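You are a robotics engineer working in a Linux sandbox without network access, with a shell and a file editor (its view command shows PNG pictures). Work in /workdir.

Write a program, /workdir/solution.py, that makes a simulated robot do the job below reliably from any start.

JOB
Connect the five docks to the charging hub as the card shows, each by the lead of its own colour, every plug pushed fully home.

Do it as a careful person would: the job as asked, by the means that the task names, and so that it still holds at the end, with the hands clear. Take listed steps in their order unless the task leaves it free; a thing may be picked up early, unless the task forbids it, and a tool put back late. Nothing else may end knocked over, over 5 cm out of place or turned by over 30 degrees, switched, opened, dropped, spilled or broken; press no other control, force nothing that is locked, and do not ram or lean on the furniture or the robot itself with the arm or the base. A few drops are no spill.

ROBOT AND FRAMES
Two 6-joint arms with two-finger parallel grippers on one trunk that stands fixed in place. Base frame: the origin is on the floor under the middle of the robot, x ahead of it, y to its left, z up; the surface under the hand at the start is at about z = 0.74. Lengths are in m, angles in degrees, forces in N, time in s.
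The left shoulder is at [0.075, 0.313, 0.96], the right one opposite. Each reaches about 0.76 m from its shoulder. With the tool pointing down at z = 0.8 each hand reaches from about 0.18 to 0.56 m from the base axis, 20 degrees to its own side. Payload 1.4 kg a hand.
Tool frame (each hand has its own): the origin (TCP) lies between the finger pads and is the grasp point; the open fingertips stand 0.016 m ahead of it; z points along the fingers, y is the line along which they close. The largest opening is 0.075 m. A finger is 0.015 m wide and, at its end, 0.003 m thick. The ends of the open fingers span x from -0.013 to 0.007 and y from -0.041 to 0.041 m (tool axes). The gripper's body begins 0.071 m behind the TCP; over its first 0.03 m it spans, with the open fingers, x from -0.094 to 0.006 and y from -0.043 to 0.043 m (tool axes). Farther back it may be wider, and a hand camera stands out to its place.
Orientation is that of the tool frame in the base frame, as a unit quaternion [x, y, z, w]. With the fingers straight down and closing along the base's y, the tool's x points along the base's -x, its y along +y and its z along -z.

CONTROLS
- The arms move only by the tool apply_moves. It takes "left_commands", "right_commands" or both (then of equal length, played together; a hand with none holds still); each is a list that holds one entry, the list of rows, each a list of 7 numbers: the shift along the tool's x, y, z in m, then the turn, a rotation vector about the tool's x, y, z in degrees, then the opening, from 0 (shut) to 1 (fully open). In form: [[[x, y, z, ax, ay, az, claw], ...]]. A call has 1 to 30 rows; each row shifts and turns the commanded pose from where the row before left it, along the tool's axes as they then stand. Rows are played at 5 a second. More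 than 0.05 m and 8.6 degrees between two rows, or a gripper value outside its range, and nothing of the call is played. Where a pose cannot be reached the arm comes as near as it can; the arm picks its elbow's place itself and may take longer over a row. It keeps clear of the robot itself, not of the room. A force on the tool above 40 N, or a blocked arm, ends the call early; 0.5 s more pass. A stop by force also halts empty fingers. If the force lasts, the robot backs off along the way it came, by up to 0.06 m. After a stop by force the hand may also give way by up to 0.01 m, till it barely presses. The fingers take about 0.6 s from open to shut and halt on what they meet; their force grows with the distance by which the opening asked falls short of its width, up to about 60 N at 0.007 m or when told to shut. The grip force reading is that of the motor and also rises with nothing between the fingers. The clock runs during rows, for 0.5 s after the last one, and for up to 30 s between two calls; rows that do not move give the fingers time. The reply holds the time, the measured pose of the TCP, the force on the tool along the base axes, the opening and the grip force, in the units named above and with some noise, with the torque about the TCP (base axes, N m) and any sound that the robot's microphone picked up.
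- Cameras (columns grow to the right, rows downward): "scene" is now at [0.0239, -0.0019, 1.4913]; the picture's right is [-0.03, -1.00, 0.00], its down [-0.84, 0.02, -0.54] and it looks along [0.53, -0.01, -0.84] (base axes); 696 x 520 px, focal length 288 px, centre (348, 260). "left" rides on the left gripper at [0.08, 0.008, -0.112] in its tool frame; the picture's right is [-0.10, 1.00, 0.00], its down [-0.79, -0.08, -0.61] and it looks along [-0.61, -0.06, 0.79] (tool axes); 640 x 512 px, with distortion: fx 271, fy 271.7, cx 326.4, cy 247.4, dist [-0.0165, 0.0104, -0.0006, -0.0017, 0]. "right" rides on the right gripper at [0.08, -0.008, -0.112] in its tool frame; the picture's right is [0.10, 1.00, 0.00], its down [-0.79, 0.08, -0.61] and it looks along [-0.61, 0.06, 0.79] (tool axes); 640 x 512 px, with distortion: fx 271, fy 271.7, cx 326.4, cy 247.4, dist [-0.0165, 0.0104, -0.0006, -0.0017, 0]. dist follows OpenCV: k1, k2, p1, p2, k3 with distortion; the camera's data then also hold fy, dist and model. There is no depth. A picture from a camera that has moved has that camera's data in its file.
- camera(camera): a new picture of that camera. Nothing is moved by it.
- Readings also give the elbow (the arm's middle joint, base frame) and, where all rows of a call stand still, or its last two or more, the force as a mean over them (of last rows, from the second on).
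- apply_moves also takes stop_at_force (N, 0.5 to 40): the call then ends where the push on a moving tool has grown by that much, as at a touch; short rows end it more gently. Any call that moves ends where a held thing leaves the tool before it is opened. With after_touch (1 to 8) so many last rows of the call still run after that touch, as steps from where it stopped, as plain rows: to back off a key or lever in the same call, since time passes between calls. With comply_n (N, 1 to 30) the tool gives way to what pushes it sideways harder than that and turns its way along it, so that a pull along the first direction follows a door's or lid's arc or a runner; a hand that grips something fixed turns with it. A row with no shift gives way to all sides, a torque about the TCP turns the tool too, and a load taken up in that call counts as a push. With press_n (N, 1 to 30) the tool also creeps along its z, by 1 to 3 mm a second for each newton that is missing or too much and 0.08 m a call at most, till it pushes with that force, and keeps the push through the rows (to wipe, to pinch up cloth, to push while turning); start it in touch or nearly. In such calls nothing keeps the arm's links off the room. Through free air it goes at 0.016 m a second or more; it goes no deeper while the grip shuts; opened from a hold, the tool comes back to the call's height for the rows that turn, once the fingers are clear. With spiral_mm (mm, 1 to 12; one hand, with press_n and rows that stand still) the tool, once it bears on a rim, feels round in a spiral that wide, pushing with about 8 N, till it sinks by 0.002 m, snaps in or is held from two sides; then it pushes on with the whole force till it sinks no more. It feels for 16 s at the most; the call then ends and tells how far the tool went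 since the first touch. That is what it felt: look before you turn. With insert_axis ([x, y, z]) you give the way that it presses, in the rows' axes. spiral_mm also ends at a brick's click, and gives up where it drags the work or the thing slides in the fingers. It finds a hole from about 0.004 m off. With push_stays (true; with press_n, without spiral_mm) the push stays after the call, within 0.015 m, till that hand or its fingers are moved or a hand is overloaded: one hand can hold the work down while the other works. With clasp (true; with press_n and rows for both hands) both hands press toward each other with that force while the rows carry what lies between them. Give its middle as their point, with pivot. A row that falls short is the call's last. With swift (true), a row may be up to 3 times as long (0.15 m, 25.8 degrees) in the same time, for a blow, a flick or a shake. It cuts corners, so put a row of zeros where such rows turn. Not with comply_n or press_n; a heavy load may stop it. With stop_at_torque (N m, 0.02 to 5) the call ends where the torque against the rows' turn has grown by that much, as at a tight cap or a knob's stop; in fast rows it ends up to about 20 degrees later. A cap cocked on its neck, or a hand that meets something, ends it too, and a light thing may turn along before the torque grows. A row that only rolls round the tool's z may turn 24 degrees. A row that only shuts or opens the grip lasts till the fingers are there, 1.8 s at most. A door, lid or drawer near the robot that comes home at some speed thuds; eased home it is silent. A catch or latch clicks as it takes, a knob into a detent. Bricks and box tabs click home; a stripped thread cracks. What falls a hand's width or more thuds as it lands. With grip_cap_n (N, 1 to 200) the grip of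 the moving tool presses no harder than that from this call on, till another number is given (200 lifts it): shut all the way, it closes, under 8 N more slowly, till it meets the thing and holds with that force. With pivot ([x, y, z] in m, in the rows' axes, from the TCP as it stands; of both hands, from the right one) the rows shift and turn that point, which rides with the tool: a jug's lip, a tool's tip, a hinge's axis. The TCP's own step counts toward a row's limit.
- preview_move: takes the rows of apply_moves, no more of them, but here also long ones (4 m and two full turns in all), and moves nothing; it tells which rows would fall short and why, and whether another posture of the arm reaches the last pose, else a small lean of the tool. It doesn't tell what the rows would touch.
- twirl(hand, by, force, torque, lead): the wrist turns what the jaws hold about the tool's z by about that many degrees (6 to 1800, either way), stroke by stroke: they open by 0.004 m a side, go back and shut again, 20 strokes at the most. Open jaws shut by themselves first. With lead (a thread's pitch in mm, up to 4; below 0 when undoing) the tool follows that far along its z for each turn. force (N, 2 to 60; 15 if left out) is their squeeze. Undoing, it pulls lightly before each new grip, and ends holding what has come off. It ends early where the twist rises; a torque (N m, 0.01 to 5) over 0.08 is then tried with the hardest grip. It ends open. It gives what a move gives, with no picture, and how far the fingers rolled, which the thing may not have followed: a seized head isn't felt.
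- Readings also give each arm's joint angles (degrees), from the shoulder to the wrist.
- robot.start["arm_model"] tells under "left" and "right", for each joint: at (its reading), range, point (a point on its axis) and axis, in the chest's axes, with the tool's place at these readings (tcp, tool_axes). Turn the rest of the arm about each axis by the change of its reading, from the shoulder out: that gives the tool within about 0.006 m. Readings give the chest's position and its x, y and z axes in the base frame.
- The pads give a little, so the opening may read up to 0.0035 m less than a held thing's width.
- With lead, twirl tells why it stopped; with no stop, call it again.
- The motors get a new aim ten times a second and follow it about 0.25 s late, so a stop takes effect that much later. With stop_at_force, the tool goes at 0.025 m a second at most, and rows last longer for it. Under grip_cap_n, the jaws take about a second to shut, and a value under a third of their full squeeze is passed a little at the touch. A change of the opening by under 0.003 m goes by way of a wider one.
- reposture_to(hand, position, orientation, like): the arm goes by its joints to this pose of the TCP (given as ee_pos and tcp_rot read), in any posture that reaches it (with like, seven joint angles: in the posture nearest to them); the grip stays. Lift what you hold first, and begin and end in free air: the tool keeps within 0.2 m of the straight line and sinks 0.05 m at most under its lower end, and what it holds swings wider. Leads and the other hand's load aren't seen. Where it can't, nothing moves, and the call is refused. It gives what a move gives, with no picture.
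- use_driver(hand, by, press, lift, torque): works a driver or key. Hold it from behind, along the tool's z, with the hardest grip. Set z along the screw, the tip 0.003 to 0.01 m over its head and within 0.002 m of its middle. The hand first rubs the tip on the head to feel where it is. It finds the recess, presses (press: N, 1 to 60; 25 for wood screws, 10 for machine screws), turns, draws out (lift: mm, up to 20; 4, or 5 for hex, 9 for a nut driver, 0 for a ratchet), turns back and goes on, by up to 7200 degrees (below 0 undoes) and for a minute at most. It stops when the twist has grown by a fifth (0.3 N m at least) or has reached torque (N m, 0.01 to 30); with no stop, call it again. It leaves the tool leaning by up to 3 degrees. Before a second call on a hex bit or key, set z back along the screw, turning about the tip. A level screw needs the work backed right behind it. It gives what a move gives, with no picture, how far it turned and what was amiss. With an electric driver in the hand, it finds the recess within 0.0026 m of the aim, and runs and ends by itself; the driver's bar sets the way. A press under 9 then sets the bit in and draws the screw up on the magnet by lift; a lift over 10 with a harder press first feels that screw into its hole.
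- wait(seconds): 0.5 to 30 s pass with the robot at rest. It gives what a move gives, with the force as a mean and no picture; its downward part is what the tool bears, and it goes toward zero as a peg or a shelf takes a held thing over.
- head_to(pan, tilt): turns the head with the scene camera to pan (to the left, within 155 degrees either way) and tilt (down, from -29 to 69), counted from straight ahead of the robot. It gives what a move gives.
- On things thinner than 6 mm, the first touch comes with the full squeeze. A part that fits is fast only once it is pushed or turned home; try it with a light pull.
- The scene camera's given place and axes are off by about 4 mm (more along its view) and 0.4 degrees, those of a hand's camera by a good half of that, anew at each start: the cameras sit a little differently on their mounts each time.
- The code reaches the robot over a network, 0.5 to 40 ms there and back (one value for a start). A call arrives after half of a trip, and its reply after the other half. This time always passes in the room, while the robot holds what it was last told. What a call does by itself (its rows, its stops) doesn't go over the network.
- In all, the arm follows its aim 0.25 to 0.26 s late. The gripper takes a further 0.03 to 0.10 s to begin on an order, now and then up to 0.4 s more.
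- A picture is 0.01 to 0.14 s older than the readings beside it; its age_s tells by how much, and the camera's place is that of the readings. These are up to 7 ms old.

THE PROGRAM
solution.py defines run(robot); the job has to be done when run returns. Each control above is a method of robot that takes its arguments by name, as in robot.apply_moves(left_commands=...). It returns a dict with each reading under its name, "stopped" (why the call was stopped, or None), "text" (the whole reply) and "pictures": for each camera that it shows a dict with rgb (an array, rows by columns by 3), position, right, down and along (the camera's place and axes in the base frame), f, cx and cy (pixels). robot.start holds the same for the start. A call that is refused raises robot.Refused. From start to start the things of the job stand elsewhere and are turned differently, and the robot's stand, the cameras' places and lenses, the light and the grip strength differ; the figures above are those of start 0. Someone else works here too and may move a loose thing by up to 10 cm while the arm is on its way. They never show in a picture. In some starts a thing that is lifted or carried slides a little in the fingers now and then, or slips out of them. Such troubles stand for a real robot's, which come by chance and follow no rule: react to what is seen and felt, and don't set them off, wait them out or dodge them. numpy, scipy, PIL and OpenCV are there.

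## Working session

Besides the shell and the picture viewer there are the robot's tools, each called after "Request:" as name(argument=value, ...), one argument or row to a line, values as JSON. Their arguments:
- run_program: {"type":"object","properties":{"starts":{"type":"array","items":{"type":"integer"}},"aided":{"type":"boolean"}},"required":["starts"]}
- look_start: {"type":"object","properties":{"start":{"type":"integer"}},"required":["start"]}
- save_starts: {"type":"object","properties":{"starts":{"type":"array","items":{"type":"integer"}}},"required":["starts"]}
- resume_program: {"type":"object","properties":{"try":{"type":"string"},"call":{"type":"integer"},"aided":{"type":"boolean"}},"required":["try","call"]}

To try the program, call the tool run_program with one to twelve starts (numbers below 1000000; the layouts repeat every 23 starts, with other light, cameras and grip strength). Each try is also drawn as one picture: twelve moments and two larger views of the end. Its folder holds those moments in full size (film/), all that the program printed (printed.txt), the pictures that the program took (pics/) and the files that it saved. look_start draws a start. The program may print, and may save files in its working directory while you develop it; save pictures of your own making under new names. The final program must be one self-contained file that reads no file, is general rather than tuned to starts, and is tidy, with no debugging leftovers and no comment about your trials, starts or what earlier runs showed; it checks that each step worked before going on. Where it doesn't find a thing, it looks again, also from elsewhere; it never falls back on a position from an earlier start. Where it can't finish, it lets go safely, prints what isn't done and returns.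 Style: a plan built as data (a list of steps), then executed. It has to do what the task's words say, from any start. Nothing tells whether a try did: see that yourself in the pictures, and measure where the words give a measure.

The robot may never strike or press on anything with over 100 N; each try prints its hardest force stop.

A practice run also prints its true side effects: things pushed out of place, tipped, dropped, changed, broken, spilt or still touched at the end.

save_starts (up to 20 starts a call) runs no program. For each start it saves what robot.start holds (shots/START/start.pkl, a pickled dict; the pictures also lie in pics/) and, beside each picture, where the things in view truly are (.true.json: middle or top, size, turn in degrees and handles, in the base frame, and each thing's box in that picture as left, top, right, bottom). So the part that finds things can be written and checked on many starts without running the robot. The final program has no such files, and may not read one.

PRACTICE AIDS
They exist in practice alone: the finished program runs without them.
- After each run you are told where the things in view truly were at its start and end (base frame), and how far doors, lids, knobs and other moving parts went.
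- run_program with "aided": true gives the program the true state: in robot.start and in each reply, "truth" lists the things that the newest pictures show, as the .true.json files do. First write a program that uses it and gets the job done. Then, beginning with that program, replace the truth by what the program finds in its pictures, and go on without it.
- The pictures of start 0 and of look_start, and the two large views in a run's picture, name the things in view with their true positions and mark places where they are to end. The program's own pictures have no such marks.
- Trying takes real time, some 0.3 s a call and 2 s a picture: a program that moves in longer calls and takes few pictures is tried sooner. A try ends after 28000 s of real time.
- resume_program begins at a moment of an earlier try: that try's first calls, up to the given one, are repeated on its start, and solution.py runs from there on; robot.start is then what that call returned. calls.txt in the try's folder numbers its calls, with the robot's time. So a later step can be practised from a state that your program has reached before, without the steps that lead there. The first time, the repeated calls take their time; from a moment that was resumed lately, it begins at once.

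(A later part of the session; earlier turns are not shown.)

```bash
cd /workdir && cat src/e_job.py
```

```text
# ---------------------------------------------------------------- the job

# From where each hand looks over the table: its place and tilt, and the middle of what it sees well.
LOOKOUTS = [("left", (-0.11, 0.37, 0.17), 0, (-0.1, 0.37)), ("left", (0.04, 0.47, 0.16), 22, (0.13, 0.42)),
            ("left", (-0.11, 0.14, 0.17), 0, (-0.1, 0.14)), ("right", (-0.11, -0.3, 0.17), 0, (-0.1, -0.3)),
            ("right", (0.04, -0.4, 0.16), 22, (0.13, -0.35)), ("right", (-0.11, -0.07, 0.17), 0, (-0.1, -0.07))]
# Sideways and upward offsets for successive tries at a socket.
NUDGES = np.array([(0, 0.0012), (0, 0.002), (0, 0), (0.0012, 0.0012), (-0.0012, 0.0012)])
# The course of a push: the depth that the tongue's tip is aimed at, and the share of the force.
PUSH = np.array([(0.001, 0), (0.004, 0), (0.007, 0), (0.01, 0), (0.01, 0.08), (0.01, 0.2), (0.01, 0.4), (0.01, 0.7),
                 (0.01, 1), (0.01, 1), (0.01, 1), (0.009, 0.6), (0.008, 0.25), (0.006, 0)])
# How a plug may have moved in the fingers: the first guess along it and upward, the doubt of those two
# and of its pitch, and by how much that guess has to fit better than the others.
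SLIDES = [(0, 0, 0.003, 0.0007, 0.04, 0), (-0.005, 0, 0.003, 0.0007, 0.04, 0.02), (0.005, 0, 0.003, 0.0007, 0.04, 0.02),
          (0, 0, 0.003, 0.003, 0.12, 0.12), (0, -0.004, 0.003, 0.003, 0.12, 0.12)]
# The course of a hoist: x, how far inward of the side lane, the height and the hand's tilt.
HOIST = [(-0.15, 0.2, 0.2, 35), (-0.22, 0.2, 0.45, 80), (-0.22, 0.2, 0.68, 110), (-0.06, 0, 0.68, 110),
         (-0.04, 0, 0.5, 80), (-0.09, 0.3, 0.08, 25)]


class Job:
    def __init__(self, robot):
        self.rig = Rig(robot)
        self.table = self.ports = None
        self.planners = {}
        self.inspected = 0

    def carry_out(self, plan):
        """Run the steps in their order, each up to its number of tries. True if all of them worked."""
        return all([self.attempt(*step) for step in plan])

    def attempt(self, tries, action, *arguments):
        for _ in range(tries):
            try:
                if action(*arguments) is not False:
                    return True
            except Setback as setback:
                print(f"{action.__name__} {' '.join(map(str, arguments))}: {setback}")
                self.let_go()
        return False

    def socket(self, colour, kind):
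        return Pose([0, PORT_Y[self.ports[colour]] if kind == "hub" else DOCK_Y[colour], SOCKET_Z])

    def planner(self, colour, kind):
        return self.planners.setdefault((colour, kind), Planner(self.rig, colour, kind, self.socket(colour, kind)))

    def missing(self):
        return [(colour, kind) for colour in COLOURS for kind in PLUG_SIZE
                if not self.table or (colour, kind) not in self.table.seated]

    def use(self, arm):
        """Clear the other arm away."""
        if self.rig.active not in (None, arm):
            self.rig.active.park()
        self.rig.active = arm
        arm.regain_aim()
        return arm

    def park(self, side):
        self.rig.arms[side].park()
        if self.rig.active is self.rig.arms[side]:
            self.rig.active = None

    # Getting to know the scene

    def find_scene(self):
        for pan, tilt in ((0, 58), (-10, 50), (10, 64), (0, 45)):
            self.rig.call("head_to", pan=pan, tilt=tilt)
            view = View(self.rig.call("camera", camera="scene")["pictures"]["scene"])
            station = find_station(view)
            if station:
                view.camera = station.inv() * view.camera
                card = Card(view)
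                if card.match > 0.45:
                    card.read(view)
                    self.rig.calibration = Calibration(station)
                    self.rig.table = self.table = Table(card)
                    return
        raise Setback("the charging station and its card were not found")

    def calibrate(self, side):
        arm, mount = self.use(self.rig.arms[side]), None
        for y in (0.06, 0.12, 0.0, 0.18):
            arm.travel(Pose([-0.12, 0.02 + arm.sign * y, 0.05], hand_axes(0, np.radians(20))), opening=0.075)
            if not mount:
                mount = fit_fingertips(View(self.rig.call("camera", camera=side)["pictures"][side]), arm.mount)
                arm.mount = mount or arm.mount
            if arm.look().fixed and mount:
                return
        raise Setback("the hand's camera could not be calibrated")

    def look_over(self, number):
        side, place, tilt, _ = LOOKOUTS[number]
        arm = self.use(self.rig.arms[side])
        arm.travel(Pose(place, hand_axes(0, np.radians(tilt))), opening=0)
        view = arm.look()
        self.table.take_in(view, {colour for colour, _ in self.missing()})
        if not self.table.card.ports():
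            self.table.card.read(view)
        LOG("seen", number, self.table.show())

    def read_card(self):
        card = self.table.card
        for y in (0.0, 0.08, -0.08, 0.16):
            if card.ports():
                break
            arm = self.use(self.rig.arms["right" if card.place[1] + y < 0.15 else "left"])
            arm.travel(Pose([-0.08, card.place[1] + y - 0.03, 0.2], hand_axes(0, np.radians(25))), opening=0)
            card.read(arm.look())
        self.ports = card.ports()
        if not self.ports:
            raise Setback("the card could not be read")

    def rank(self, colour):
        """Leads on the left come first, and on each side those that no other lead lies in the way of."""
        places = [plug.pose.p for plug in self.table.plugs[colour]] or [np.array([1, DOCK_Y[colour]])]
        return places[0][1] < 0, min(place[0] + 0.5 * abs(place[1]) for place in places)

    # Getting hold of a plug

    def connect(self, colour, kind):
        """Take the plug and bring it to its socket, or at least nearer. True once it is seated."""
        self.check_sounds()
        if (colour, kind) not in self.table.seated:
            planner = self.planner(colour, kind)
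            hold = self.approach(planner)
            LOG("HOLD", colour, kind, hold.purpose, *((hold.arm.side, "cost %.1f" % hold.cost, hold.pose.p, "tilt %.0f" % np.degrees(np.arccos(-hold.pose.R[2, 2])), "heading %.0f" % np.degrees(np.arctan2(-hold.pose.R[0, 1], hold.pose.R[1, 1])), hold.end and hold.end.p) if hold.arm else ("-", "cost", "0")))
            {"insert": self.insert, "shift": self.shift, "rake": self.rake, "hoist": self.hoist}[hold.purpose](hold, planner)
        return (colour, kind) in self.table.seated

    def search(self, planner):
        """Look from one place after another, beginning near where the plug is thought to be, until there is a hold."""
        plug, side = self.table.plug(planner.colour, planner.kind), self.rig.active and self.rig.active.side
        near = (plug.pose.p if plug else self.table.last_seen[planner.colour, planner.kind])[:2]
        for number in np.argsort([np.linalg.norm(out[3] - near) + 0.1 * (out[0] != side) for out in LOOKOUTS]):
            self.look_over(number)
            hold = planner.choose() if self.table.plug(planner.colour, planner.kind) else NO_HOLD
            if hold.purpose:
                return hold
        return planner.choose()

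    def approach(self, planner):
        """Hover over the best grip, looking and choosing anew until the choice stands."""
        colour, kind = planner.colour, planner.kind
        hold, searched = planner.choose() if self.table.plug(colour, kind) else NO_HOLD, False
        for turn in range(6):
            if not (hold.purpose or searched):
                hold, searched = self.search(planner), True
            if not hold.purpose:
                break
            if not hold.arm:
                return hold
            arm, hover, plug = self.use(hold.arm), hold.pose.shifted(HOVER), self.table.plug(colour, kind)
            planner.tried.append(hold.pose)
            arm.travel(hover, opening=hold.opening, lift=0.07)
            planner.tried.pop()
            self.table.take_in(arm.look(), [colour])
            LOG("hover", hold.purpose, self.table.show(colour), (arm.pose().p - hover.p) * 1000)
            if plug and not self.table.plug(colour, kind):
                self.table.last_seen[colour, kind] = plug.pose.p
                hold, searched = NO_HOLD, False
                continue
            hold = planner.choose(0.3 + 0.6 * turn)
            if hold.arm is arm and np.linalg.norm(hover.twist_to(hold.pose.shifted(HOVER)) * Chain.SCALE) < 0.035:
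                planner.tried.append(hold.pose)
                return hold
        raise Setback("no grip on it was found")

    def pick_up(self, hold, planner):
        """Close the fingers on the plug and lift it off the table."""
        arm, plug = hold.arm, self.table.plug(planner.colour, planner.kind)
        arm.touch_down(hold.pose, hold.opening)
        arm.close()
        tool = arm.pose()
        height = tool(REAR_CORNER)[2]
        LOG("took", "gap %.1f" % (arm.gap * 1000), (tool.p - hold.pose.p) * 1000, "height %.1f" % (height * 1000), "plug z %.1f" % (plug.pose.p[2] * 1000))
        self.table.forget(plug.colour)
        if arm.gap < 0.008:
            raise Setback("the fingers missed it")
        side = tool.R[:, 1] * np.sign(tool.R[:, 1] @ np.cross(UP, plug.pose.R[:, 0]))
        ahead = unit(np.cross(side, UP))
        place = np.r_[plug.pose.p[:2], plug.size[2] / 2 + (height if height < 0.0025 else 0)]
        arm.held = plug.placed(tool.inv() * Pose(place, np.c_[ahead, side, np.cross(ahead, side)]))
        arm.held.pose.p[1] = 0
        arm.go(hold.pose.shifted(0.02 * UP))

    def check_hold(self, arm):
        """Look where the plug sits in the fingers. False if the picture does not tell."""
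        plug = arm.held
        if not plug.fills(arm.gap):
            raise Setback(f"the fingers are {arm.gap * 1000:.1f} mm apart, which is not its width")
        view = arm.look()
        guess, ignore, fits = view.tool * plug.pose, dock_mask(view, plug.colour), []
        for along, up, doubt_along, doubt_up, doubt_pitch, handicap in SLIDES:
            modes = np.diag([doubt_along, 0.0006, doubt_up, 0.015, doubt_pitch, 0.015]) @ np.kron(np.eye(2), guess.R.T)
            fits.append(plug.placed(guess * Pose([along, 0, up])).refined(view, modes.T @ modes, (6, 3, 2), ignore, 0.0004))
            fits[-1].fit -= handicap
        seen = max(fits, key=lambda fitted: fitted.fit)
        front, rear = seen.pose.local(view.tool(np.array([FRONT_CORNER, REAR_CORNER])))
        LOG("held", fits.index(seen), "fit %.2f" % seen.fit, (guess.local(seen.pose.p) * 1000).round(1), np.degrees(rotvec(guess.R.T @ seen.pose.R)).round(1), "front %.1f" % (front[0] * 1000), "rear z %.1f" % (rear[2] * 1000), "| free %.2f" % (fits[3].fit + 0.12), (guess.local(fits[3].pose.p) * 1000).round(1))
        if seen.fit < 0.3:
            return False
        plug.pose = view.tool.inv() * seen.pose
        if not (-0.004 < front[0] < 0.0125 and rear[2] < 0.003):
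            raise Setback("it sits badly in the fingers")
        return True

    # Plugging in

    def at_socket(self, plug, depth, sideways=0.0, up=0.0):
        """The pose of the hand that holds the plug with the tongue's tip that deep in its socket."""
        offset = [depth - plug.tongue - plug.size[0] / 2, sideways, up]
        return self.socket(plug.colour, plug.kind).shifted(offset) * plug.pose.inv()

    def insert(self, hold, planner):
        crossed = self.table.crossed(planner.colour) and not planner.anchor()
        self.pick_up(hold, planner)
        arm, plug = hold.arm, hold.arm.held
        for _, kind in [key for key in self.missing() if key[0] == plug.colour]:
            if Plug(plug.colour, kind, plug.pose).fills(arm.gap):
                plug.kind = kind
        if not self.check_hold(arm):
            raise Setback("it is not seen in the fingers")
        # The plug leads the way, so that its cable trails straight behind it, and turns only near the socket.
        port = self.socket(plug.colour, plug.kind).p[1]
        across = hold.pose.p[1] - port
        via = Pose([-0.085, port + 0.1 * np.sign(across), 0.047], about(2, -0.87 * np.sign(across))) * plug.pose.inv()
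        # A cable that lies across another lead is lifted off it first, or it would drag that one along.
        above = hold.pose.shifted(0.17 * UP)
        vias = [pose for pose, wanted in ((above, crossed), (via, abs(across) > 0.15)) if wanted and arm.ease(pose[None], arm.gap)[0] > 0]
        LOG("vias", crossed, len(vias))
        # There it waits where the camera does not see it against its own colour.
        waiting = (-0.035, 0, 0.018) if plug.kind == "hub" else (-0.05, -0.05 * np.sign(port), 0.02)
        self.table.last_seen[plug.colour, plug.kind] = (hold.pose.p + [-0.1, port, 0]) / 2
        arm.travel(*vias, self.at_socket(plug, *waiting), step=0.025, lift=0.06)
        # An arm that reaches across drifts sideways as it pushes; the aim allows for that.
        drift = np.array([-0.003 * np.sin(arm.q[0]) ** 3, 0])
        for offset in NUDGES:
            nudge = offset - drift
            self.check_hold(arm)
            self.line_up(arm, nudge)
            if self.push(arm, nudge):
                return self.leave(arm)
            drift = 0.6 * drift + 0.25 * np.clip((arm.pose().p - self.at_socket(plug, 0, *nudge).p)[1:], -0.004, 0.004)
            arm.go(self.at_socket(plug, -0.012, *nudge), self.at_socket(plug, *waiting))
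        raise Setback("it did not go into its socket")

    def line_up(self, arm, nudge):
        """Bring the tongue right before its socket."""
        arm.go(self.at_socket(arm.held, -0.016, *nudge))
        arm.look()
        arm.close_in(self.at_socket(arm.held, -0.006, *nudge), np.array([-0.01, 0, 0]), 0.0012)

    def push(self, arm, nudge=(0, 0)):
        """Put the tongue in and push, harder each time as long as it stays there. True if the plug snaps home."""
        plug, snaps = arm.held, self.rig.snaps
        mouth, way = self.at_socket(plug, 0, *nudge), self.rig.calibration.base.R[0]
        for force in (15, 19, 22):
            depths = np.maximum(PUSH[:, 0], (arm.pose().p - mouth.p)[0])
            q = arm.solve(mouth.shifted(vectors(depths, 0, 0)))[0]
            tool, jac, _ = arm.chain.forward(q[-1])
            torques = np.r_[way, np.cross(tool.R @ plug.pose.p, way)] @ jac
            arm.follow(q, torques=force * PUSH[:, 1:] * torques, free=False)
            tip = arm.pose().p - mouth.p
            LOG("   push", force, (tip * 1000).round(1), (np.array(nudge) * 1000).round(1), "tongue %.1f" % (plug.tongue * 1000))
            if self.rig.snaps > snaps or tip[0] < max(plug.tongue - 0.0085, -0.001) or np.linalg.norm(tip[1:]) > 0.005:
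                break
        return self.rig.snaps > snaps

    def leave(self, arm):
        """Let go of a seated plug."""
        plug = arm.held
        self.table.seated[plug.colour, plug.kind] = plug.placed(self.socket(plug.colour, plug.kind).shifted([-plug.size[0] / 2, 0, 0]))
        LOG("SEATED", plug.colour, plug.kind)
        arm.open(plug.size[1] + 0.008)
        arm.go(arm.pose().shifted([-0.006, 0, 0.025]), step=0.01)

    # Moving a plug that cannot be taken straight to its socket

    def shift(self, hold, planner):
        self.pick_up(hold, planner)
        self.lay_down(hold.arm, hold.end, hold.opening)

    def lay_down(self, arm, end, opening):
        plug = arm.held
        self.table.last_seen[plug.colour, plug.kind] = (arm.pose().p + end.p) / 2
        arm.travel(end.shifted(HOVER), step=0.025, lift=0.06)
        arm.go(end, free=False)
        lying = arm.pose() * plug.pose
        self.table.plugs[plug.colour] = [plug.placed(Pose([*lying.p[:2], plug.size[2] / 2], about(2, lying.yaw)))]
        self.release(arm, opening)

    def rake(self, hold, planner):
        arm = hold.arm
        arm.touch_down(hold.pose, 0)
        self.table.forget(planner.colour)
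        self.table.last_seen[planner.colour, planner.kind] = (hold.pose.p + 3 * hold.end.p) / 4
        arm.slide(hold.end)
        LOG("raked", (arm.pose().p - hold.end.p) * 1000, arm.reading("contact_force"))
        arm.go(arm.pose().shifted(HOVER), free=False)

    def hoist(self, _, planner):
        """Lift the lead by its other plug until the one that hangs over the edge comes up, and lay it out."""
        other = planner.other_end()
        if planner.anchor():
            arm = self.take_seated(other)
            self.unseat(other.colour, other.kind)
            arm.go(arm.pose().shifted([-0.03, 0, 0]), step=0.005, free=False)
        else:
            planner = self.planner(other.colour, other.kind)
            hold = self.approach(planner)
            if hold.purpose not in ("insert", "shift"):
                raise Setback("it hangs over the edge, and its other plug cannot be taken")
            arm = hold.arm
            self.pick_up(hold, planner)
        self.table.forget(other.colour)
        lane = SIDE_LANE[arm.side]
        self.table.last_seen.update({(other.colour, kind): np.array([-0.1, lane, 0]) for kind in PLUG_SIZE})
        poses = [Pose([x, lane - inward * arm.sign, z], hand_axes(-2 * inward * arm.sign, np.radians(tilt)))
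                 for x, inward, z, tilt in HOIST]
        arm.travel(*poses[:4], step=0.02, lift=0.06)
        LOG("hoisted", arm.pose().p, arm.gap); self.rig.call("camera", camera="scene")
        arm.travel(*poses[4:], step=0.02, lift=0.06)
        self.rig.call("camera", camera="scene")
        self.let_go()

    @staticmethod
    def release(arm, opening):
        arm.open(opening)
        arm.go(arm.pose().shifted(HOVER), free=False)

    def put_aside(self, arm):
        """Lay the held plug where it can be taken anew."""
        plug, lying = arm.held, arm.pose() * arm.held.pose
        planner = self.planner(plug.colour, plug.kind)
        on_side = abs(arm.gap + 0.0005 - plug.size[2]) < 0.0008
        spots = planner.resting_places(plug.placed(Pose([*lying.p[:2], plug.size[1 if on_side else 2] / 2], about(2, lying.yaw))))
        _, end = planner.laying(arm, plug.pose.inv(), arm.gap + 0.012, on_side, *spots)
        LOG("aside", on_side, end and end.p)
        if end:
            if lying.p[0] > -0.04 and -0.27 < lying.p[1] < 0.35:
                arm.go(arm.pose().shifted([-0.02, 0, 0]), free=False)
            self.lay_down(arm, end, arm.gap + 0.012)

    def let_go(self):
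        """Lay down whatever the hand holds, clear of the station, and lift the hand."""
        arm = self.rig.active
        if arm is None:
            return
        if arm.held and arm.gap > 0.008:
            with suppress(Setback):
                self.put_aside(arm)
        tool = arm.pose()
        if arm.held:
            self.table.last_seen[arm.held.colour, arm.held.kind] = tool.p
        if arm.held and arm.gap > 0.008 and tool.p[2] > 0.028:
            back = min(-0.1 - tool.p[0], 0) if -0.27 < tool.p[1] < 0.35 else 0
            lowest = min(tool(REAR_CORNER)[2], tool(arm.held.corners())[:, 2].min())
            arm.go(tool.shifted([back, 0, 0]), tool.shifted([back, 0, 0.002 - lowest]), free=False)
        if arm.held or arm.pose().p[2] < 0.045:
            self.release(arm, max(arm.opening, arm.gap + 0.01))
        arm.regain_aim()

    # Making sure

    def best_arm(self, socket):
        """The arm and the tilt that suit a socket best."""
        costs = [(cost, side, tilt) for side, arm in self.rig.arms.items()
                 for cost, tilt in zip(socket_cost(arm, socket) + tilt_cost(TILTS) + 0.5 * (arm is not self.rig.active), TILTS)]
        _, side, tilt = min(costs)
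        return self.use(self.rig.arms[side]), tilt

    def some_came_out(self):
        return self.rig.snaps - self.rig.pops < len(self.table.seated)

    def check_sounds(self):
        if self.some_came_out():
            self.inspect()

    def inspect(self):
        """Look for empty sockets; if that does not explain what was heard, try one plug after another."""
        if self.inspected == self.rig.snaps + self.rig.pops:
            return
        for y in sorted((-0.182, 0, 0.222), key=lambda y: y * (-self.rig.active.sign if self.rig.active else 1)):
            arm, _ = self.best_arm(Pose([0, y, SOCKET_Z]))
            arm.travel(Pose([-0.04, y, 0.1], hand_axes(0, np.radians(20))), opening=0)
            view = arm.look()
            for place in station_marks(view, view.camera, 2)[:, :3]:
                for key in list(self.table.seated):
                    if np.allclose(place, self.socket(*key).p):
                        LOG("EMPTY", key)
                        self.unseat(*key)
        for plug in reversed(list(self.table.seated.values())):
            if self.some_came_out():
                arm = self.take_seated(plug)
                self.push(arm)
                self.leave(arm)
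        self.rig.pops = self.rig.snaps - len(self.table.seated)
        self.inspected = self.rig.snaps + self.rig.pops

    def unseat(self, colour, kind):
        self.table.last_seen[colour, kind] = self.table.seated.pop((colour, kind)).pose.p - [0.06, 0, 0]

    def take_seated(self, plug):
        """Close the fingers on a plug in its socket; returns the arm."""
        arm, tilt = self.best_arm(self.socket(plug.colour, plug.kind))
        pose = grip_pose(plug.pose.p, 0.0, tilt, 0.0, SOCKET_Z - 0.005)
        arm.travel(pose.shifted(HOVER), opening=plug.size[1] + 0.008)
        arm.look()
        arm.go(pose.shifted(0.018 * UP), pose, free=False)
        arm.close()
        LOG("PRESS", plug.colour, plug.kind, "gap %.1f" % (arm.gap * 1000))
        if not plug.fills(arm.gap):
            self.unseat(plug.colour, plug.kind)
            raise Setback(f"the {plug.colour} {plug.kind} plug is not in its socket")
        arm.held = plug.placed(arm.pose().inv() * plug.pose)
        return arm


def run(robot):
    job = Job(robot)
    # A step is the number of tries it gets, an action and its arguments.
    finding = [(1, job.park, "left"), (1, job.park, "right"), (2, job.find_scene)]
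    survey = [(2, job.calibrate, "right"), (2, job.look_over, 4), (2, job.look_over, 3),
              (2, job.calibrate, "left"), (2, job.look_over, 1), (2, job.look_over, 0), (2, job.read_card)]
    ending = [(3, job.park, "left"), (3, job.park, "right")]
    if job.carry_out(finding) and job.carry_out(survey):
        wiring = [(7, job.connect, colour, kind) for colour in sorted(COLOURS, key=job.rank) for kind in ("hub", "dock")]
        job.carry_out((wiring + [(2, job.inspect)]) * 3)
    job.carry_out(ending)
    print("Not connected:", ", ".join(f"the {colour} {kind} plug" for colour, kind in job.missing()) or "nothing")
```

```bash
cd /workdir && cat src/d_plan.py
```

```text
# ---------------------------------------------------------------- choosing a grip

# The purpose is to "insert" the plug, to "shift" it or to "rake" it nearer by its cable; the last two stop at the pose end.
# A plug that hangs over the table's edge is to be got back with a "hoist" of its lead.
Hold = namedtuple("Hold", "cost arm pose opening purpose end")
NO_HOLD = Hold(np.inf, None, None, None, None, None)
HOVER = 0.035 * UP
TILTS = np.radians([20, 25, 30, 35, 40])
# The hand's turn from the line to its shoulder, its tilt and its roll; rolled, it reaches farthest.
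RAKE_POSTURES = np.radians([(turn, tilt, 0) for turn in (-35, 0, 35) for tilt in (20, 32, 42)] + [(0, 44, -90), (0, 44, 90)])
# Where a plug is easy to take: before the station and on either side of it.
EASY_GROUND = (np.array([[-0.14, -0.44, -1], [-0.14, 0.42, -1], [-0.14, -0.44, -1]]),
               np.array([[-0.08, 0.51, 1], [0.04, 0.51, 1], [0.04, -0.33, 1]]), 0)


def grip_pose(point, heading, tilt, ahead, height):
    """The hand with its fingertips reaching that far ahead of the point, and down to that height."""
    axes = hand_axes(heading, tilt)
    place = point + about(2, heading)[..., 0] * np.asarray(ahead)[..., None] - apply(axes, FRONT_CORNER)
    place[..., 2] = height - apply(axes, REAR_CORNER)[..., 2]
    return Pose(place, axes)


def rake_pose(point, shoulder, turn, tilt, roll):
    """The shut hand with the lowest edge of its fingertips on the table at the point."""
    axes = hand_axes(np.arctan2(*(point - shoulder).T[1::-1]) + turn, tilt) @ about(2, roll)
    edge = np.where(roll[:, None] == 0, REAR_CORNER, (FRONT_CORNER + REAR_CORNER) / 2)
    return Pose(point * [1, 1, 0] - apply(axes, edge), axes)


def price(ease):
    return np.where(ease > 0, 2 * (1 - ease) ** 2, np.inf)


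def tilt_cost(tilt):
    return 3 * np.abs(tilt - np.radians(25))


def socket_cost(arm, socket):
    """For each tilt, the cost of this arm's pushing a plug home."""
    return price(arm.ease(grip_pose(socket.p, 0 * TILTS, TILTS, 0 * TILTS, SOCKET_Z - 0.005), 0.018, room=-1))


class Planner:
    """Finds the best grip for bringing one plug nearer to its socket."""

    def __init__(self, rig, colour, kind, socket):
        self.rig, self.table = rig, rig.table
        self.colour, self.kind, self.socket = colour, kind, socket
        self.tried, self.inertia = [], 0

    def choose(self, inertia=0.3):
        """The best hold; inertia is the cost of leaving the place where the hand is."""
        plug = self.table.plug(self.colour, self.kind)
        if not plug and self.other_end() and self.table.overhangs(self.colour):
            return NO_HOLD._replace(purpose="hoist")
        best, self.inertia = NO_HOLD, inertia
        for least, search in ((0, self.to_insert), (2.5, self.to_shift), (3.2, self.to_rake)):
            if best.cost > least and (plug or search == self.to_rake):
                for arm in self.rig.arms.values():
                    hold = search(arm, plug)
                    if hold.cost + least < best.cost:
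                        best = hold._replace(cost=hold.cost + least)
        return best

    def anchor(self):
        """The lead's other plug, if that is seated."""
        return next((plug for (colour, _), plug in self.table.seated.items() if colour == self.colour), None)

    def other_end(self):
        return self.anchor() or next((plug for plug in self.table.plugs[self.colour] if plug.kind != self.kind), None)

    def grip_cost(self, arm, poses, widths, openings, clutter):
        """The cost of going down on these poses: reach, room, things under the fingers, earlier tries."""
        cost = price(np.minimum(arm.ease(poses, openings), arm.ease(poses.shifted(HOVER), openings)))
        along, share, side = combinations(np.linspace(-0.009, 0.009, 4), np.linspace(0, 1, 4), (-1, 1))
        across = side[:, None] * (widths / 2 + 0.004 + share[:, None] * (openings - widths) / 2)
        under = poses(vectors(along[:, None], across, 0.016))
        cost = cost + 4 * sample(clutter, self.table.cell(under)).mean(0)
        for pose in self.tried:
            cost = cost + 1.5 * np.exp(-((pose.twist_to(poses) / np.repeat([0.02, 0.4], 3)) ** 2).sum(-1))
        apart = np.linalg.norm(arm.pose().twist_to(poses.shifted(HOVER)) * Chain.SCALE, axis=-1)
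        return cost + self.inertia * np.minimum(apart / 0.04, 1) + 0.2 * (arm is not self.rig.active)

    def plug_grips(self, arm, plug, turns, tilts):
        """Grips on the plug, the hand turned from it by turns; with their openings, tilts and costs."""
        turn, tilt = combinations(turns, tilts)
        skew = np.abs(np.sin(turn))
        poses = grip_pose(plug.pose.p, plug.pose.yaw + turn, tilt, np.full(len(turn), 0.006), 0.001)
        widths = plug.width + 0.7 * plug.size[0] * skew
        openings = widths + 0.013
        cost = self.grip_cost(arm, poses, widths, openings, self.table.clutter(but=plug))
        return poses, openings, tilt, cost + 4 * skew + tilt_cost(tilt) / 3

    def to_insert(self, arm, plug):
        at_socket = socket_cost(arm, self.socket)
        if plug.on_side or np.isinf(at_socket).all():
            return NO_HOLD
        poses, openings, tilt, cost = self.plug_grips(arm, plug, np.radians(np.arange(-30, 31, 10)), TILTS)
        cost += at_socket[np.searchsorted(TILTS, tilt)] + 2 / 3 * tilt_cost(tilt)
        best = cost.argmin()
        return Hold(cost[best], arm, poses[best], openings[best], "insert", None)

    def to_shift(self, arm, plug):
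        turns = np.radians(np.r_[-30:31:15, 150:211:15])
        poses, openings, _, costs = self.plug_grips(arm, plug, turns, np.radians([0, 10, 20, 30, 40]))
        if np.isinf(costs).all():
            return NO_HOLD
        spots, best = self.resting_places(plug), NO_HOLD
        for i in np.argsort(costs)[:min(5, np.isfinite(costs).sum())]:
            heading = np.arctan2(-poses[i].R[0, 1], poses[i].R[1, 1])
            heading += np.pi * (np.cos(heading - plug.pose.yaw) < 0)
            grip = Pose(plug.pose.p, about(2, heading)).inv() * poses[i]
            cost, end = self.laying(arm, grip, openings[i], plug.on_side, *spots)
            if costs[i] + cost < best.cost:
                best = Hold(costs[i] + cost, arm, poses[i], openings[i], "shift", end)
        return best

    @staticmethod
    def laying(arm, grip, opening, on_side, spots, spot_cost):
        """The cost of laying a plug flat on the best of the spots, and the hand's pose for it.

        The grip is the hand's pose in an upright frame at the plug; a plug held on its side is rolled over."""
        least, best = np.inf, None
        for roll, height in [(roll, height) for roll in (-1, 1) for height in (0.008, 0.02)] if on_side else [(0, 0.001)]:
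            ends = (spots * Pose(R=about(0, roll)) * grip).shifted(height * UP)
            cost = spot_cost + 20 * height + price(np.minimum(arm.ease(ends, opening), arm.ease(ends.shifted(HOVER), opening)))
            if len(cost) and cost.min() < least:
                least, best = cost.min(), ends[cost.argmin()]
        return least, best

    def resting_places(self, plug):
        """The best free places from which an arm could take the plug straight to its socket, with their costs."""
        x, y, heading = combinations((-0.13, -0.1, -0.07), np.arange(-0.45, 0.55, 0.025), np.radians(np.arange(-90, 91, 22.5)))
        places = vectors(x, y, plug.pose.p[2])
        cost = np.full(len(x), np.inf)
        for arm in self.rig.arms.values():
            at_socket = socket_cost(arm, self.socket)
            if np.isfinite(at_socket).any():
                tilt = np.full(len(x), TILTS[(at_socket + tilt_cost(TILTS)).argmin()])
                ease = np.min([arm.ease(grip_pose(places, heading + doubt, tilt, 0 * x + 0.006, 0.001), 0.032)
                               for doubt in (-0.25, 0.25)], 0)
                cost = np.minimum(cost, price(ease) + at_socket.min())
        crowd = cv2.GaussianBlur(self.table.clutter(but=plug), (0, 0), 6)
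        way = places - plug.pose.p
        length = np.linalg.norm(way, axis=1)
        trailing = (unit(way) * about(2, heading)[..., 0]).sum(1) * np.minimum(length / 0.15, 1)
        cost += 5 * sample(crowd, self.table.cell(places)) + length + 0.2 * np.abs(wrap(heading - plug.pose.yaw)) - 0.3 * trailing
        if self.anchor():
            cost[np.linalg.norm(places - self.anchor().pose.p, axis=1) > 0.4] = np.inf
        best = np.argsort(cost)[:min(120, np.isfinite(cost).sum())]
        return Pose(places, about(2, heading))[best], cost[best] + 0.2

    def cable_lengths(self, points, plug):
        """Roughly how much cable there is between each point and the wanted plug."""
        other = self.other_end()
        if not (plug or other):
            return np.zeros(len(points))
        nodes = np.vstack([(plug or other).pose(SLEEVE[1]), points])
        gaps = np.linalg.norm(nodes[:, None] - nodes, axis=-1)
        weights, previous = dijkstra(gaps * np.clip(gaps / 0.008, 1, 6) + 1e-6, indices=0, return_predecessors=True)
        lengths = np.zeros(len(nodes))
        for k in np.argsort(weights)[1:]:
            lengths[k] = lengths[previous[k]] + gaps[k, previous[k]]
        return lengths[1:] if plug else lengths.max() - lengths[1:]

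    def strokes(self, plug):
        """The best strokes across the cable for drawing the plug to easy ground: starts, ends and costs."""
        points, headings = self.table.cable_points(self.colour)
        lengths = self.cable_lengths(points, plug)
        i, angle, run = combinations(np.nonzero(self.table.plainly_cable(self.colour, points, headings))[0],
                                     np.radians(np.arange(0, 360, 20)), (0.05, 0.08, 0.12, 0.17, 0.23, 0.3))
        way = about(2, angle)[..., 0]
        starts, ends = points[i] - 0.015 * way, points[i] + run[:, None] * way
        now = plug.pose.p * [1, 1, 0] if plug else points[lengths.argmin()]
        keep = (np.abs(np.sin(angle - headings[i])) > 0.7) & (to_edge(ends) > np.maximum(0.11 - 0.5 * lengths[i], 0.05))
        trailing = lengths[i]
        if self.anchor():
            # Once it is straight, the cable runs round the fingers as round a pulley.
            before, after = (np.linalg.norm(places - self.anchor().pose.p, axis=1) for places in (points[i], ends))
            keep &= (before > 0.1) & (after < np.maximum(LEAD_LENGTH - 0.15, before))
            trailing = np.minimum(trailing, LEAD_LENGTH - 0.06 - after)
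        drawn = np.maximum(np.linalg.norm(now - ends, axis=1) - trailing - 0.03, 0.004)
        starts, ends, drawn, length = starts[keep], ends[keep], drawn[keep, None], (3 * lengths[i] - 2 * trailing)[keep]
        course = now + np.linspace(0.3, 1, 6)[:, None, None] * drawn * unit(ends - now)
        low, high = np.moveaxis(np.array(list(station_boxes().values())), 1, 0)
        clutter, shares = self.table.clutter(but=plug), np.linspace(0, 1, 40)[:, None, None]
        others = cv2.dilate(self.table.clutter(lead=self.colour), disc(3))
        cost = (20 * np.maximum(distance_to(course[-1], *EASY_GROUND), 0) + 3 * length + 0.02 / drawn[:, 0]
                + 40 * np.maximum(0.015 - distance_to(course, low, high, 0).min(0), 0)
                + 3 * sample(cv2.GaussianBlur(others, (0, 0), 6), self.table.cell(course[-1]))
                + 3 * sample(cv2.GaussianBlur(clutter, (0, 0), 2.5), self.table.cell(starts))
                + np.linalg.norm(ends - starts, axis=1) * (1 + 40 * sample(others, self.table.cell(starts + shares * (ends - starts))).mean(0)))
        best = np.argsort(cost)
        return starts[best], ends[best], cost[best]

    def to_rake(self, arm, plug):
        """The shut fingers come down beyond the cable and draw it over the table."""
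        if not self.table.plainly_cable(self.colour, *self.table.cable_points(self.colour)).any():
            return NO_HOLD
        starts, ends, costs = self.strokes(plug)
        shoulder, count, best = self.rig.calibration.base(arm.chain.points[0]), len(RAKE_POSTURES), NO_HOLD
        near = np.nonzero(np.linalg.norm(starts - shoulder, axis=1) < 0.72)[0][:1500]
        change = np.abs(RAKE_POSTURES[:, None] - RAKE_POSTURES) @ [0.2, 0, 0.3] + 0.2 * np.abs(RAKE_POSTURES[:, 2:])
        for some in np.split(near, np.arange(100, len(near), 100)):
            if not len(some) or costs[some[0]] > best.cost:
                break
            i, posture = combinations(some, np.arange(count))
            way, shut = unit(ends[i] - starts[i]), np.zeros(len(i))
            first, last = (rake_pose(places[i], shoulder, *RAKE_POSTURES[posture].T) for places in (starts, ends))
            first_cost = self.grip_cost(arm, first, shut, shut, 0 * self.table.clutter())
            last_cost = price(np.minimum(arm.ease(last, 0), arm.ease(last.shifted(HOVER), 0)))
            for poses, cost in ((first, first_cost), (last, last_cost)):
                forward = (unit(poses.R[..., 2] * [1, 1, 0]) * way).sum(1)
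                cost += np.where(forward < 0.3, 0.3 * (1 + forward), np.inf)
            total = (costs[some, None, None] + first_cost.reshape(-1, count, 1) + last_cost.reshape(-1, 1, count) + change)
            total = total.reshape(len(some), -1)
            for k in np.argsort(total.min(1))[:10]:
                start, end = (poses[count * k + j] for poses, j in zip((first, last), divmod(total[k].argmin(), count)))
                if total[k].min() < best.cost and arm.ease(arm.pose(arm.lines(arm.solve(start)[0], [end], 0.02)), 0, 0.006).all():
                    best = Hold(total[k].min(), arm, start, 0.0, "rake", end)
        return best
```

```bash
cd /workdir && cat src/c_arm.py
```

```text
# ---------------------------------------------------------------- arms

# Friction leaves a joint behind its aim by PLAY, and by DRAG for each N m that it carries.
PLAY = np.radians([0.36, 0.39, 0.39, 0.65, 0.74, 0.78])
DRAG = np.radians([0, 0.1, 0.1, 0.24, 0, 0])
BACKLASH = np.radians([0.15, 0.08, 0.01, 0.02, 0.03, 0.05])
STIFFNESS = np.array([80.0, 80.0, 80.0, 10.0, 10.0, 10.0])
# Beyond the station's front the hand stays above what the calibration gives, by this slope.
RISE = 0.025
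POSE_SCATTER = np.r_[[0.0009] * 3, [0.0045] * 3]
SIDE_LANE = {"left": 0.46, "right": -0.38}
# The plate that the arms stand on, as a box in the base frame.
PLATFORM = (np.array([[-1, -1, -1]]), np.array([[0.152, 1, 0.855]]), 0)

# Spheres (x, y, z, radius) in the tool's frame that cover the gripper's body, its motor and the camera.
HAND_SPHERES = np.array([(x, y, z, 0.012) for x in (-0.084, -0.044, -0.004) for y in (-0.033, 0, 0.033)
                         for z in (-0.078, -0.098)]
                        + [(-0.044, 0, -0.125, 0.04), (-0.044, 0, -0.166, 0.042), (0.04, 0, -0.13, 0.016),
                           (0.085, 0, -0.118, 0.028)])
# Points along the outer edges of a finger when the gripper is shut.
FINGER_POINTS = np.array([(x, y, z) for z, y, front in ((0.016, 0.003, -0.013), (0.004, 0.006, -0.02), (-0.008, 0.009, -0.028),
                                                        (-0.025, 0.014, -0.038), (-0.06, 0.025, -0.06))
                          for x in (0.007, front)])
FRONT_CORNER, REAR_CORNER = np.array([-0.013, 0, 0.016]), np.array([0.007, 0, 0.016])


def obstacles(table):
    """What the arms keep clear of, as boxes (low, high) with a padding."""
    found = [(low, high, 0) for low, high in station_boxes().values()]
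    found += [((0.079, y, 0), (0.079, y, 0.24), 0.027) for y in DOCK_Y.values()]
    found += [((-1, WALL_Y, -1), (1, 1, 0.22), 0), ((-1, WALL_Y + 0.04, -1), (1, 1, 1), 0)]
    card = table.card.pose_at(table.card.place)(Card.OUTLINE)
    found += [(card.min(0), card.max(0) + [0.05, 0, 0], 0.005)]
    found += [(plug.pose.p - [0.022, 0, 0], plug.pose.p, 0.009) for plug in table.seated.values()]
    return [np.array(part, float) for part in zip(*found)]


def distance_to(points, low, high, padding):
    """From each point to the nearest of the boxes."""
    outside = np.maximum(low - points[..., None, :], points[..., None, :] - high)
    return (np.linalg.norm(np.maximum(outside, 0), axis=-1) + np.minimum(outside.max(-1), 0) - padding).min(-1)


def rise(tool):
    return np.multiply.outer(RISE * np.maximum(tool.p[..., 0], 0), np.r_[UP, 0, 0, 0])


class Setback(Exception):
    """A step that did not work."""


class Calibration:
    """Running estimate of how the true hands differ from their readings.

    Unknowns: the shift and turn of the robot's base, and for each arm six joint offsets and four sags."""

    def __init__(self, station):
        self.station = station
        spread = np.radians([0.7, 1.5, 1.5, 1.7, 1.7, 1.7, 0.06, 0.06, 0.3, 0.3])
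        self.cov = np.diag(np.r_[0.007, 0.007, 0.001, 0.006, spread, spread] ** 2)
        self.mean = np.r_[np.zeros(4), np.tile(np.radians([0, 0, 0, 0, 0, 0, 0.1, 0.06, 0.25, 0.2]), 2)]

    @property
    def base(self):
        """The robot's base in the station's frame."""
        return Pose(self.mean[:3], about(2, self.mean[3])) * self.station.inv()

    def update(self, basis, twist, info):
        """Take in a twist from the expected pose to the seen one; info is the inverse of its covariance."""
        noise = np.linalg.inv(info + 1e-3 * np.eye(6)) + np.diag(POSE_SCATTER ** 2)
        gain = self.cov @ basis.T @ np.linalg.inv(basis @ self.cov @ basis.T + noise)
        self.mean = self.mean + gain @ twist
        self.cov = self.cov - gain @ basis @ self.cov
        self.cov = (self.cov + self.cov.T) / 2


class Arm:
    """One arm. Poses are true ones in the station's frame; q are true joint angles."""

    def __init__(self, rig, side):
        start = rig.robot.start
        self.rig, self.side = rig, side
        self.sign = 1 if side == "left" else -1
        self.share = slice(4, 14) if side == "left" else slice(14, 24)
        self.chain = Chain(start["arm_model"][side], Pose(start["chest position"], np.array(start["chest axes"]).T))
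        self.aim = self.read()
        self.opening = 0.075
        self.mount = self.aim.inv() * View(start["pictures"][side]).camera
        self.aim_known = True
        self.lags = np.zeros((2, 6))
        self.last_fix = (Pose(), np.zeros(6))
        self.held = None

    # Readings and what they mean

    def reading(self, name):
        return self.rig.state[f"{self.side}_{name}"]

    def read(self):
        return Pose(self.reading("ee_pos"), Rotation.from_quat(self.reading("tcp_rot")).as_matrix())

    @property
    def gap(self):
        return self.reading("finger_gap")

    @property
    def motors(self):
        return self.chain.inverse(self.read())[0]

    @property
    def q(self):
        motors = self.motors
        pull = self.chain.inverse(self.aim)[0] - motors
        return motors + self.bend(motors) - BACKLASH * np.clip(pull / 0.005, -1, 1)

    def weight_torques(self, q):
        tool, jac, joints = self.chain.forward(q)
        j = np.moveaxis(joints, -2, 0)
        loads = [(2, (j[1] + j[2]) / 2, 9), (3, (j[2] + j[3]) / 2, 9), (4, j[4], 4), (5, j[5], 3.5),
                 (6, tool([-0.04, 0, -0.09]), 7)]
        axes = np.swapaxes(jac[..., 3:, :], -1, -2)
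        return sum((np.cross(place[..., None, :] - joints, -weight * UP) * axes).sum(-1) * (np.arange(6) < count)
                   for count, place, weight in loads)

    def bend(self, q):
        """By how much the true joint angles exceed the motors' ones."""
        own = self.rig.calibration.mean[self.share]
        return own[:6] + self.weight_torques(q) * np.r_[0, own[6:], 0]

    def remainder(self, tool):
        """What the last picture showed beyond the calibration; it holds near where it was taken."""
        pose, twist = self.last_fix
        apart = pose.twist_to(tool) * Chain.SCALE
        return rise(tool) + twist * np.exp(-(apart ** 2).sum(-1, keepdims=True) / 0.08 ** 2)

    def pose(self, q=None):
        tool = self.rig.calibration.base * self.chain.forward(self.q if q is None else q)[0]
        return tool.moved(self.remainder(tool))

    def solve(self, goal):
        """Joint angles that put the tool at the goal, and how far they stay from their limits."""
        return self.chain.inverse(self.rig.calibration.base.inv() * goal.moved(-self.remainder(goal)))

    def within_reach(self, pose):
        """The pose, with the fingers leaning away from the shoulder as far as it takes to reach it."""
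        away = pose.p - self.rig.calibration.base(self.chain.points[0])
        turn = rotvec(hand_axes(np.arctan2(away[1], away[0]), np.radians(55)) @ pose.R.T)
        options = pose.moved(np.linspace(0, 1, 21)[:, None] * np.r_[0, 0, 0, turn])
        return options[np.minimum(self.solve(options)[1], 0.1).argmax()]

    def clearance(self, q, gap):
        """How far the fingers, and how far the rest of the arm, keep from the station and the room."""
        base, room = self.rig.calibration.base, obstacles(self.rig.table)
        tool, _, joints = self.chain.forward(np.atleast_2d(q))
        tool, j = base * tool, base(np.moveaxis(joints, -2, 0))
        links = np.array([j[2] + share * (j[3] - j[2]) for share in (0.2, 0.4, 0.6, 0.8, 1)] + [j[4]])
        centres = np.vstack([tool(HAND_SPHERES[:, None, :3]), links])
        radii = np.r_[HAND_SPHERES[:, 3], np.full(len(links), 0.045)][:, None]
        body = (np.min([distance_to(centres, *room), distance_to(base.local(centres), *PLATFORM), centres[..., 2]], 0)
                - radii).min(0)
        finger = FINGER_POINTS[:, None] + vectors(0, np.atleast_1d(gap) / 2, 0)
        points = [tool(finger), tool(finger * [1, -1, 1])]
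        if self.held:
            points.append(tool(self.held.pose([(0.024, 0, 0), (-0.025, 0, 0)])[:, None]))
        return distance_to(np.vstack(points), *room).min(0), body

    def ease(self, goals, gap, room=0.002):
        """How easily the hand takes each of these poses, from 0 (not at all) to 1."""
        q, margin = self.solve(goals)
        ease, gap = np.clip(margin / 0.25 - 0.15, 0, 1), np.broadcast_to(gap, margin.shape)
        reached = np.nonzero(ease)[0]
        for part in np.split(reached, np.arange(100, len(reached), 100)):
            if len(part):
                fingers, body = self.clearance(q[part], gap[part])
                ease[part] = np.clip(np.minimum((fingers - room) / 0.008, (body - 0.008) / 0.02), 0, ease[part])
        return ease

    # Moving

    def send(self, motors, opening=None):
        """Command these motor angles one after the other. False if the robot cut the move short."""
        self.opening = self.opening if opening is None else float(np.clip(opening, 0, 0.075))
        aims, last = [], self.aim
        for q in motors:
            aim = self.chain.forward(q)[0]
            twist = last.twist_to(aim)
            count = int(np.ceil(max(np.linalg.norm(twist[:3]) / 0.048, np.linalg.norm(twist[3:]) / 0.148, 1e-6)))
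            aims += [last.moved(twist * (i + 1) / count) for i in range(count)]
            last = aim
        for first in range(0, len(aims), 30):
            rows = []
            for aim in aims[first:first + 30]:
                step = self.aim.inv() * aim
                rows.append([float(v) for v in (*step.p, *np.degrees(rotvec(step.R)), self.opening / 0.075)])
                self.aim = aim
            reply = self.rig.call("apply_moves", **{f"{self.side}_commands": [rows]})
            if reply["stopped"] or "out of reach" in reply["text"]:
                self.aim, self.aim_known = self.read(), False
                return False
        return True

    def regain_aim(self):
        """After a stop the commanded pose is only roughly known; a move to a given pose makes it exact again."""
        if not self.aim_known:
            base = self.rig.calibration.base
            goal = base.inv() * self.within_reach(base * self.read().shifted(0.03 * UP))
            try:
                self.rig.call("reposture_to", hand=self.side, position=goal.p.tolist(),
                              orientation=Rotation.from_matrix(goal.R).as_quat().tolist(), like=self.reading("joint angles"))
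                self.aim, self.aim_known = goal, True
            except self.rig.robot.Refused:
                pass

    def follow(self, path, opening=None, torques=0.0, free=True):
        """Move along joint angles, leading each joint by its friction and by the torques it is to exert.

        Where the move is free of contact, what each joint falls short is learnt for the next moves."""
        start, before = self.q, self.motors
        self.lags *= np.exp(-np.abs(path - start).max() / 2)
        ways = [np.zeros(6)]
        for step in np.diff(np.vstack([start, path]), axis=0):
            ways.append(np.clip(ways[-1] + step / 0.003, -1, 1))
        ways = np.array(ways[1:])
        shares = (1 + np.multiply.outer([-1, 1], ways)) / 2
        lead = ways * (PLAY + DRAG * np.abs(self.weight_torques(path))) + (shares * self.lags[:, None]).sum(0)
        motors = path - self.bend(path) + ways * BACKLASH
        aims = np.clip(motors + lead + torques / STIFFNESS, *(self.chain.limits + [0.005, -0.005]).T)
        arrived = self.send([*aims, aims[-1]], opening)
        if free and not arrived:
            raise Setback(f"the {self.side} arm stopped short: {self.rig.state['stopped'] or 'out of reach'}")
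        if free:
            short = motors[-1] - self.motors
            telling = (short * ways[-1] > 0) | (np.abs(self.motors - before) > 0.002)
            self.lags = np.clip(self.lags + 0.5 * shares[:, -1] * short * telling, -0.025, 0.025)

    def lines(self, q, goals, step):
        """Joint angles along straight lines from q through the goals, slowing down at the end."""
        path = [q]
        for goal in goals:
            q, end = path[-1], self.solve(goal)[0]
            start = self.pose(q).p
            count = int(np.ceil(max(np.linalg.norm(goal.p - start) / step, np.abs(end - q).max() / 0.13, 1e-6)))
            shares = np.r_[np.arange(1, count), [count - 0.3] * (goal is goals[-1]), count][:, None] / count
            path += list(self.solve(Pose(start + shares * (goal.p - start), self.pose(q + shares * (end - q)).R))[0])
        return np.array(path[1:])

    def go(self, *goals, opening=None, step=0.012, free=True):
        """Move in straight lines through the goals."""
        self.follow(self.lines(self.q, goals, step), opening, free=free)

    def close_in(self, goal, offset, tolerance):
        """Go by way of goal + offset to the goal; while it is missed sideways, take a new run-up with every joint."""
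        self.go(goal.shifted(offset), goal)
        for _ in range(3):
            LOG("   close", ((self.pose().p - goal.p) * 1000).round(1))
            if np.linalg.norm(np.cross(self.pose().p - goal.p, unit(offset))) < tolerance:
                return
            q = self.solve(goal)[0]
            run = q - self.solve(goal.shifted(offset))[0]
            run = np.copysign(np.maximum(np.abs(run), 0.011), run)
            self.follow(np.array([q - run]))
            self.follow(np.array([q - 0.3 * run, q]))
        LOG("   close!", ((self.pose().p - goal.p) * 1000).round(1))

    def touch_down(self, goal, opening):
        """Lower the open fingers at the goal until they lie on the table."""
        self.opening = opening
        self.close_in(goal.shifted(0.005 * UP), 0.015 * UP, 0.003)
        for depth in (0.004, 0.007, 0.011, 0.016, 0.022, 0.03):
            self.go(goal.shifted(-depth * UP), step=0.005, free=False)
            LOG("   down", depth, ((self.pose().p - goal.p) * 1000).round(1), self.reading("contact_force"))
            if self.reading("contact_force")[2] > 3.5 or self.pose().p[2] > goal.p[2] - depth + 0.006:
                break
        height = self.pose()(REAR_CORNER)[2]
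        if height < -0.003:
            self.take_fix(self.pose().shifted(-height * UP), np.diag(np.r_[UP, 0, 0, 0]) / 0.001 ** 2)

    def slide(self, goal, force=7.5):
        """Draw the fingertips over the table to the goal, pressing down lightly."""
        path = self.lines(self.q, [goal.shifted(-0.002 * UP)], 0.012)
        self.follow(path, torques=-force * self.chain.forward(path)[1][:, 2], free=False)

    def routes(self, q, goal, lift):
        """Ways from q to the goal, as lists of poses: straight, or by the lanes before and beside the station."""
        start = self.pose(q)
        height = max(start.p[2], goal.p[2], lift * (np.linalg.norm((goal.p - start.p)[:2]) > 0.04))
        lane, front = SIDE_LANE[self.side], -0.11

        def entry(end):
            x, y, _ = end.p
            return Pose([x, lane, height] if x > 0.02 else [min(x, front), y, height], end.R)

        rise, fall = (Pose([*end.p[:2], height], end.R) for end in (start, goal))
        corner = Pose([front, lane, height], self.pose((q + self.solve(goal)[0]) / 2).R)
        if min(start.p[2], goal.p[2]) >= lift:
            yield [goal]
        for chosen in zip(*combinations(*[(False, True)] * 3)):
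            vias = [rise] + [via for via, wanted in zip((entry(start), corner, entry(goal)), chosen) if wanted] + [fall]
            yield [self.within_reach(via) for via in vias
                   if min(np.linalg.norm(via.p - end.p) for end in (start, goal)) > 0.008] + [goal]

    def route(self, q, goal, gap, step, lift):
        """The shortest way to the goal that keeps clear, as joint angles."""
        best, least = None, np.inf
        for poses in self.routes(q, goal, lift):
            path = np.vstack([q, self.lines(q, poses, step)])
            places = self.pose(path).p
            fingers, body = self.clearance(path, gap)
            room = np.minimum(np.minimum(fingers, places[:, 2] - 0.016) + 0.008, body)
            wanted = np.minimum(*[room[i] + 0.15 * np.linalg.norm(places - places[i], axis=1) for i in (0, -1)])
            cramped = (np.minimum(wanted, 0.03) - room).max()
            if room.min() > min(room[0], room[-1], 0.008) - 0.004 and len(path) + 1500 * cramped < least:
                best, least = path[1:], len(path) + 1500 * cramped
                if cramped < 0.002:
                    break
        if best is None:
            raise Setback(f"the {self.side} arm finds no clear way to {goal.p.round(2)}")
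        return best

    def travel(self, *goals, opening=None, step=0.04, lift=0.1):
        """Move through the goals by ways that keep clear; long ways run at the height lift or above."""
        path = [self.q]
        for goal in goals:
            path += list(self.route(path[-1], self.within_reach(goal), max(self.opening, opening or 0, self.gap), step, lift))
        self.follow(np.array(path[1:]), opening)

    def close(self):
        """Shut the fingers without easing the arm; a stop halts them, so they may need a second order."""
        for _ in range(2):
            if self.send([self.chain.inverse(self.aim)[0]] * 3, 0):
                return

    def open(self, opening):
        """Ease the arm and open the fingers."""
        self.held = None
        self.send([self.motors + self.lags.mean(0)] * 3, opening)

    def park(self):
        """Take the hand up and to its own side, with the fingers open."""
        goal = Pose([0.24, self.sign * 0.42, 1.0], hand_axes(0, 0))
        if self.rig.table:
            self.travel(self.rig.calibration.base * goal, opening=0.075)
        else:
            start, end = self.motors, self.chain.inverse(goal)[0]
            self.send([*np.linspace(start, end, int(np.abs(end - start).max() / 0.12) + 2)[1:], end], 0.075)

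    # Looking

    def look(self):
        """A picture whose camera pose is refined on the station where that is in view."""
        view = View(self.rig.call("camera", camera=self.side)["pictures"][self.side])
        view.blocked = gripper_mask(view, self.mount, self.gap, 4)
        view.fixed = self.refine(view)
        view.tool = self.pose()
        view.camera = view.tool * self.mount
        return view

    def expected(self):
        """The tool's pose by the calibration alone, and how it changes with each of that one's unknowns."""
        calibration, q = self.rig.calibration, self.q
        tool, jac, _ = self.chain.forward(q)
        tool, jac = calibration.base * tool, np.kron(np.eye(2), calibration.base.R) @ jac
        basis = np.zeros((6, len(calibration.mean)))
        basis[:3, :3], basis[:, 3] = np.eye(3), np.r_[np.cross(UP, tool.p), UP]
        basis[:, self.share] = np.c_[jac, (jac * self.weight_torques(q))[:, 1:5]]
        return tool.moved(rise(tool)), basis

    def take_fix(self, pose, info, pulled=0.0):
        """Learn that the tool is at this pose; 'pulled' is the twist by which a prior has held it back."""
        tool, basis = self.expected()
        self.rig.calibration.update(basis, tool.twist_to(pose) + pulled, info)
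        now = self.expected()[0]
        self.last_fix = (now, now.twist_to(pose))

    def refine(self, view):
        tool, basis = self.expected()
        cov = basis @ self.rig.calibration.cov @ basis.T + np.diag((1.5 * POSE_SCATTER) ** 2)
        prior = np.linalg.inv(cov)

        def camera_of(x):
            return tool.moved(x) * self.mount

        x, reaches = np.zeros(6), (8, 5, 3, 2)
        if np.sqrt(np.diag(cov)[:3].max()) > 0.005:
            turns = [np.radians([0, 0, 0, a, b, c]) for a in range(-6, 7, 2) for b in (-4, 0, 4) for c in (-4, 0, 4)]
            shifts = np.stack(combinations(np.arange(-36, 37, 2), np.arange(-40, 41, 2)), -1)
            scores = dock_overlap(view, [camera_of(turn) for turn in turns], shifts)
            turn, shift = np.unravel_index(scores.argmax(), scores.shape)
            camera = camera_of(turns[turn])
            x = turns[turn].copy()
            x[:3] = camera.R[:, :2] @ shifts[shift] * camera.p[0] / camera.R[0, 2] / view.lens[0, 0]
            reaches = (12, 8, 5, 3, 2)
        x, info, agree = fit_station(view, camera_of, x, prior, reaches)
        LOG("fix", self.side, agree, (x[:3] * 1000).round(1), np.degrees(x[3:]).round(2), "chi %.1f" % (x @ prior @ x))
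        if agree < 40 or x @ prior @ x > 40:
            return False
        self.take_fix(tool.moved(x), info, np.linalg.solve(info + 1e-3 * np.eye(6), prior @ x))
        return True


class Rig:
    """The robot with its latest readings, and how many plugs it has heard snap in and pop out."""

    def __init__(self, robot):
        self.robot, self.state, self.snaps, self.pops = robot, robot.start, 0, 0
        self.calibration = self.table = self.active = None
        self.arms = {side: Arm(self, side) for side in ("left", "right")}

    def call(self, name, **arguments):
        reply = getattr(self.robot, name)(**arguments)
        if "left_ee_pos" in reply:
            self.state = reply
        heard = " ".join(line for line in reply["text"].splitlines() if line.startswith("heard"))
        self.snaps += heard.count("snap")
        self.pops += heard.count("pop")
        return reply
```

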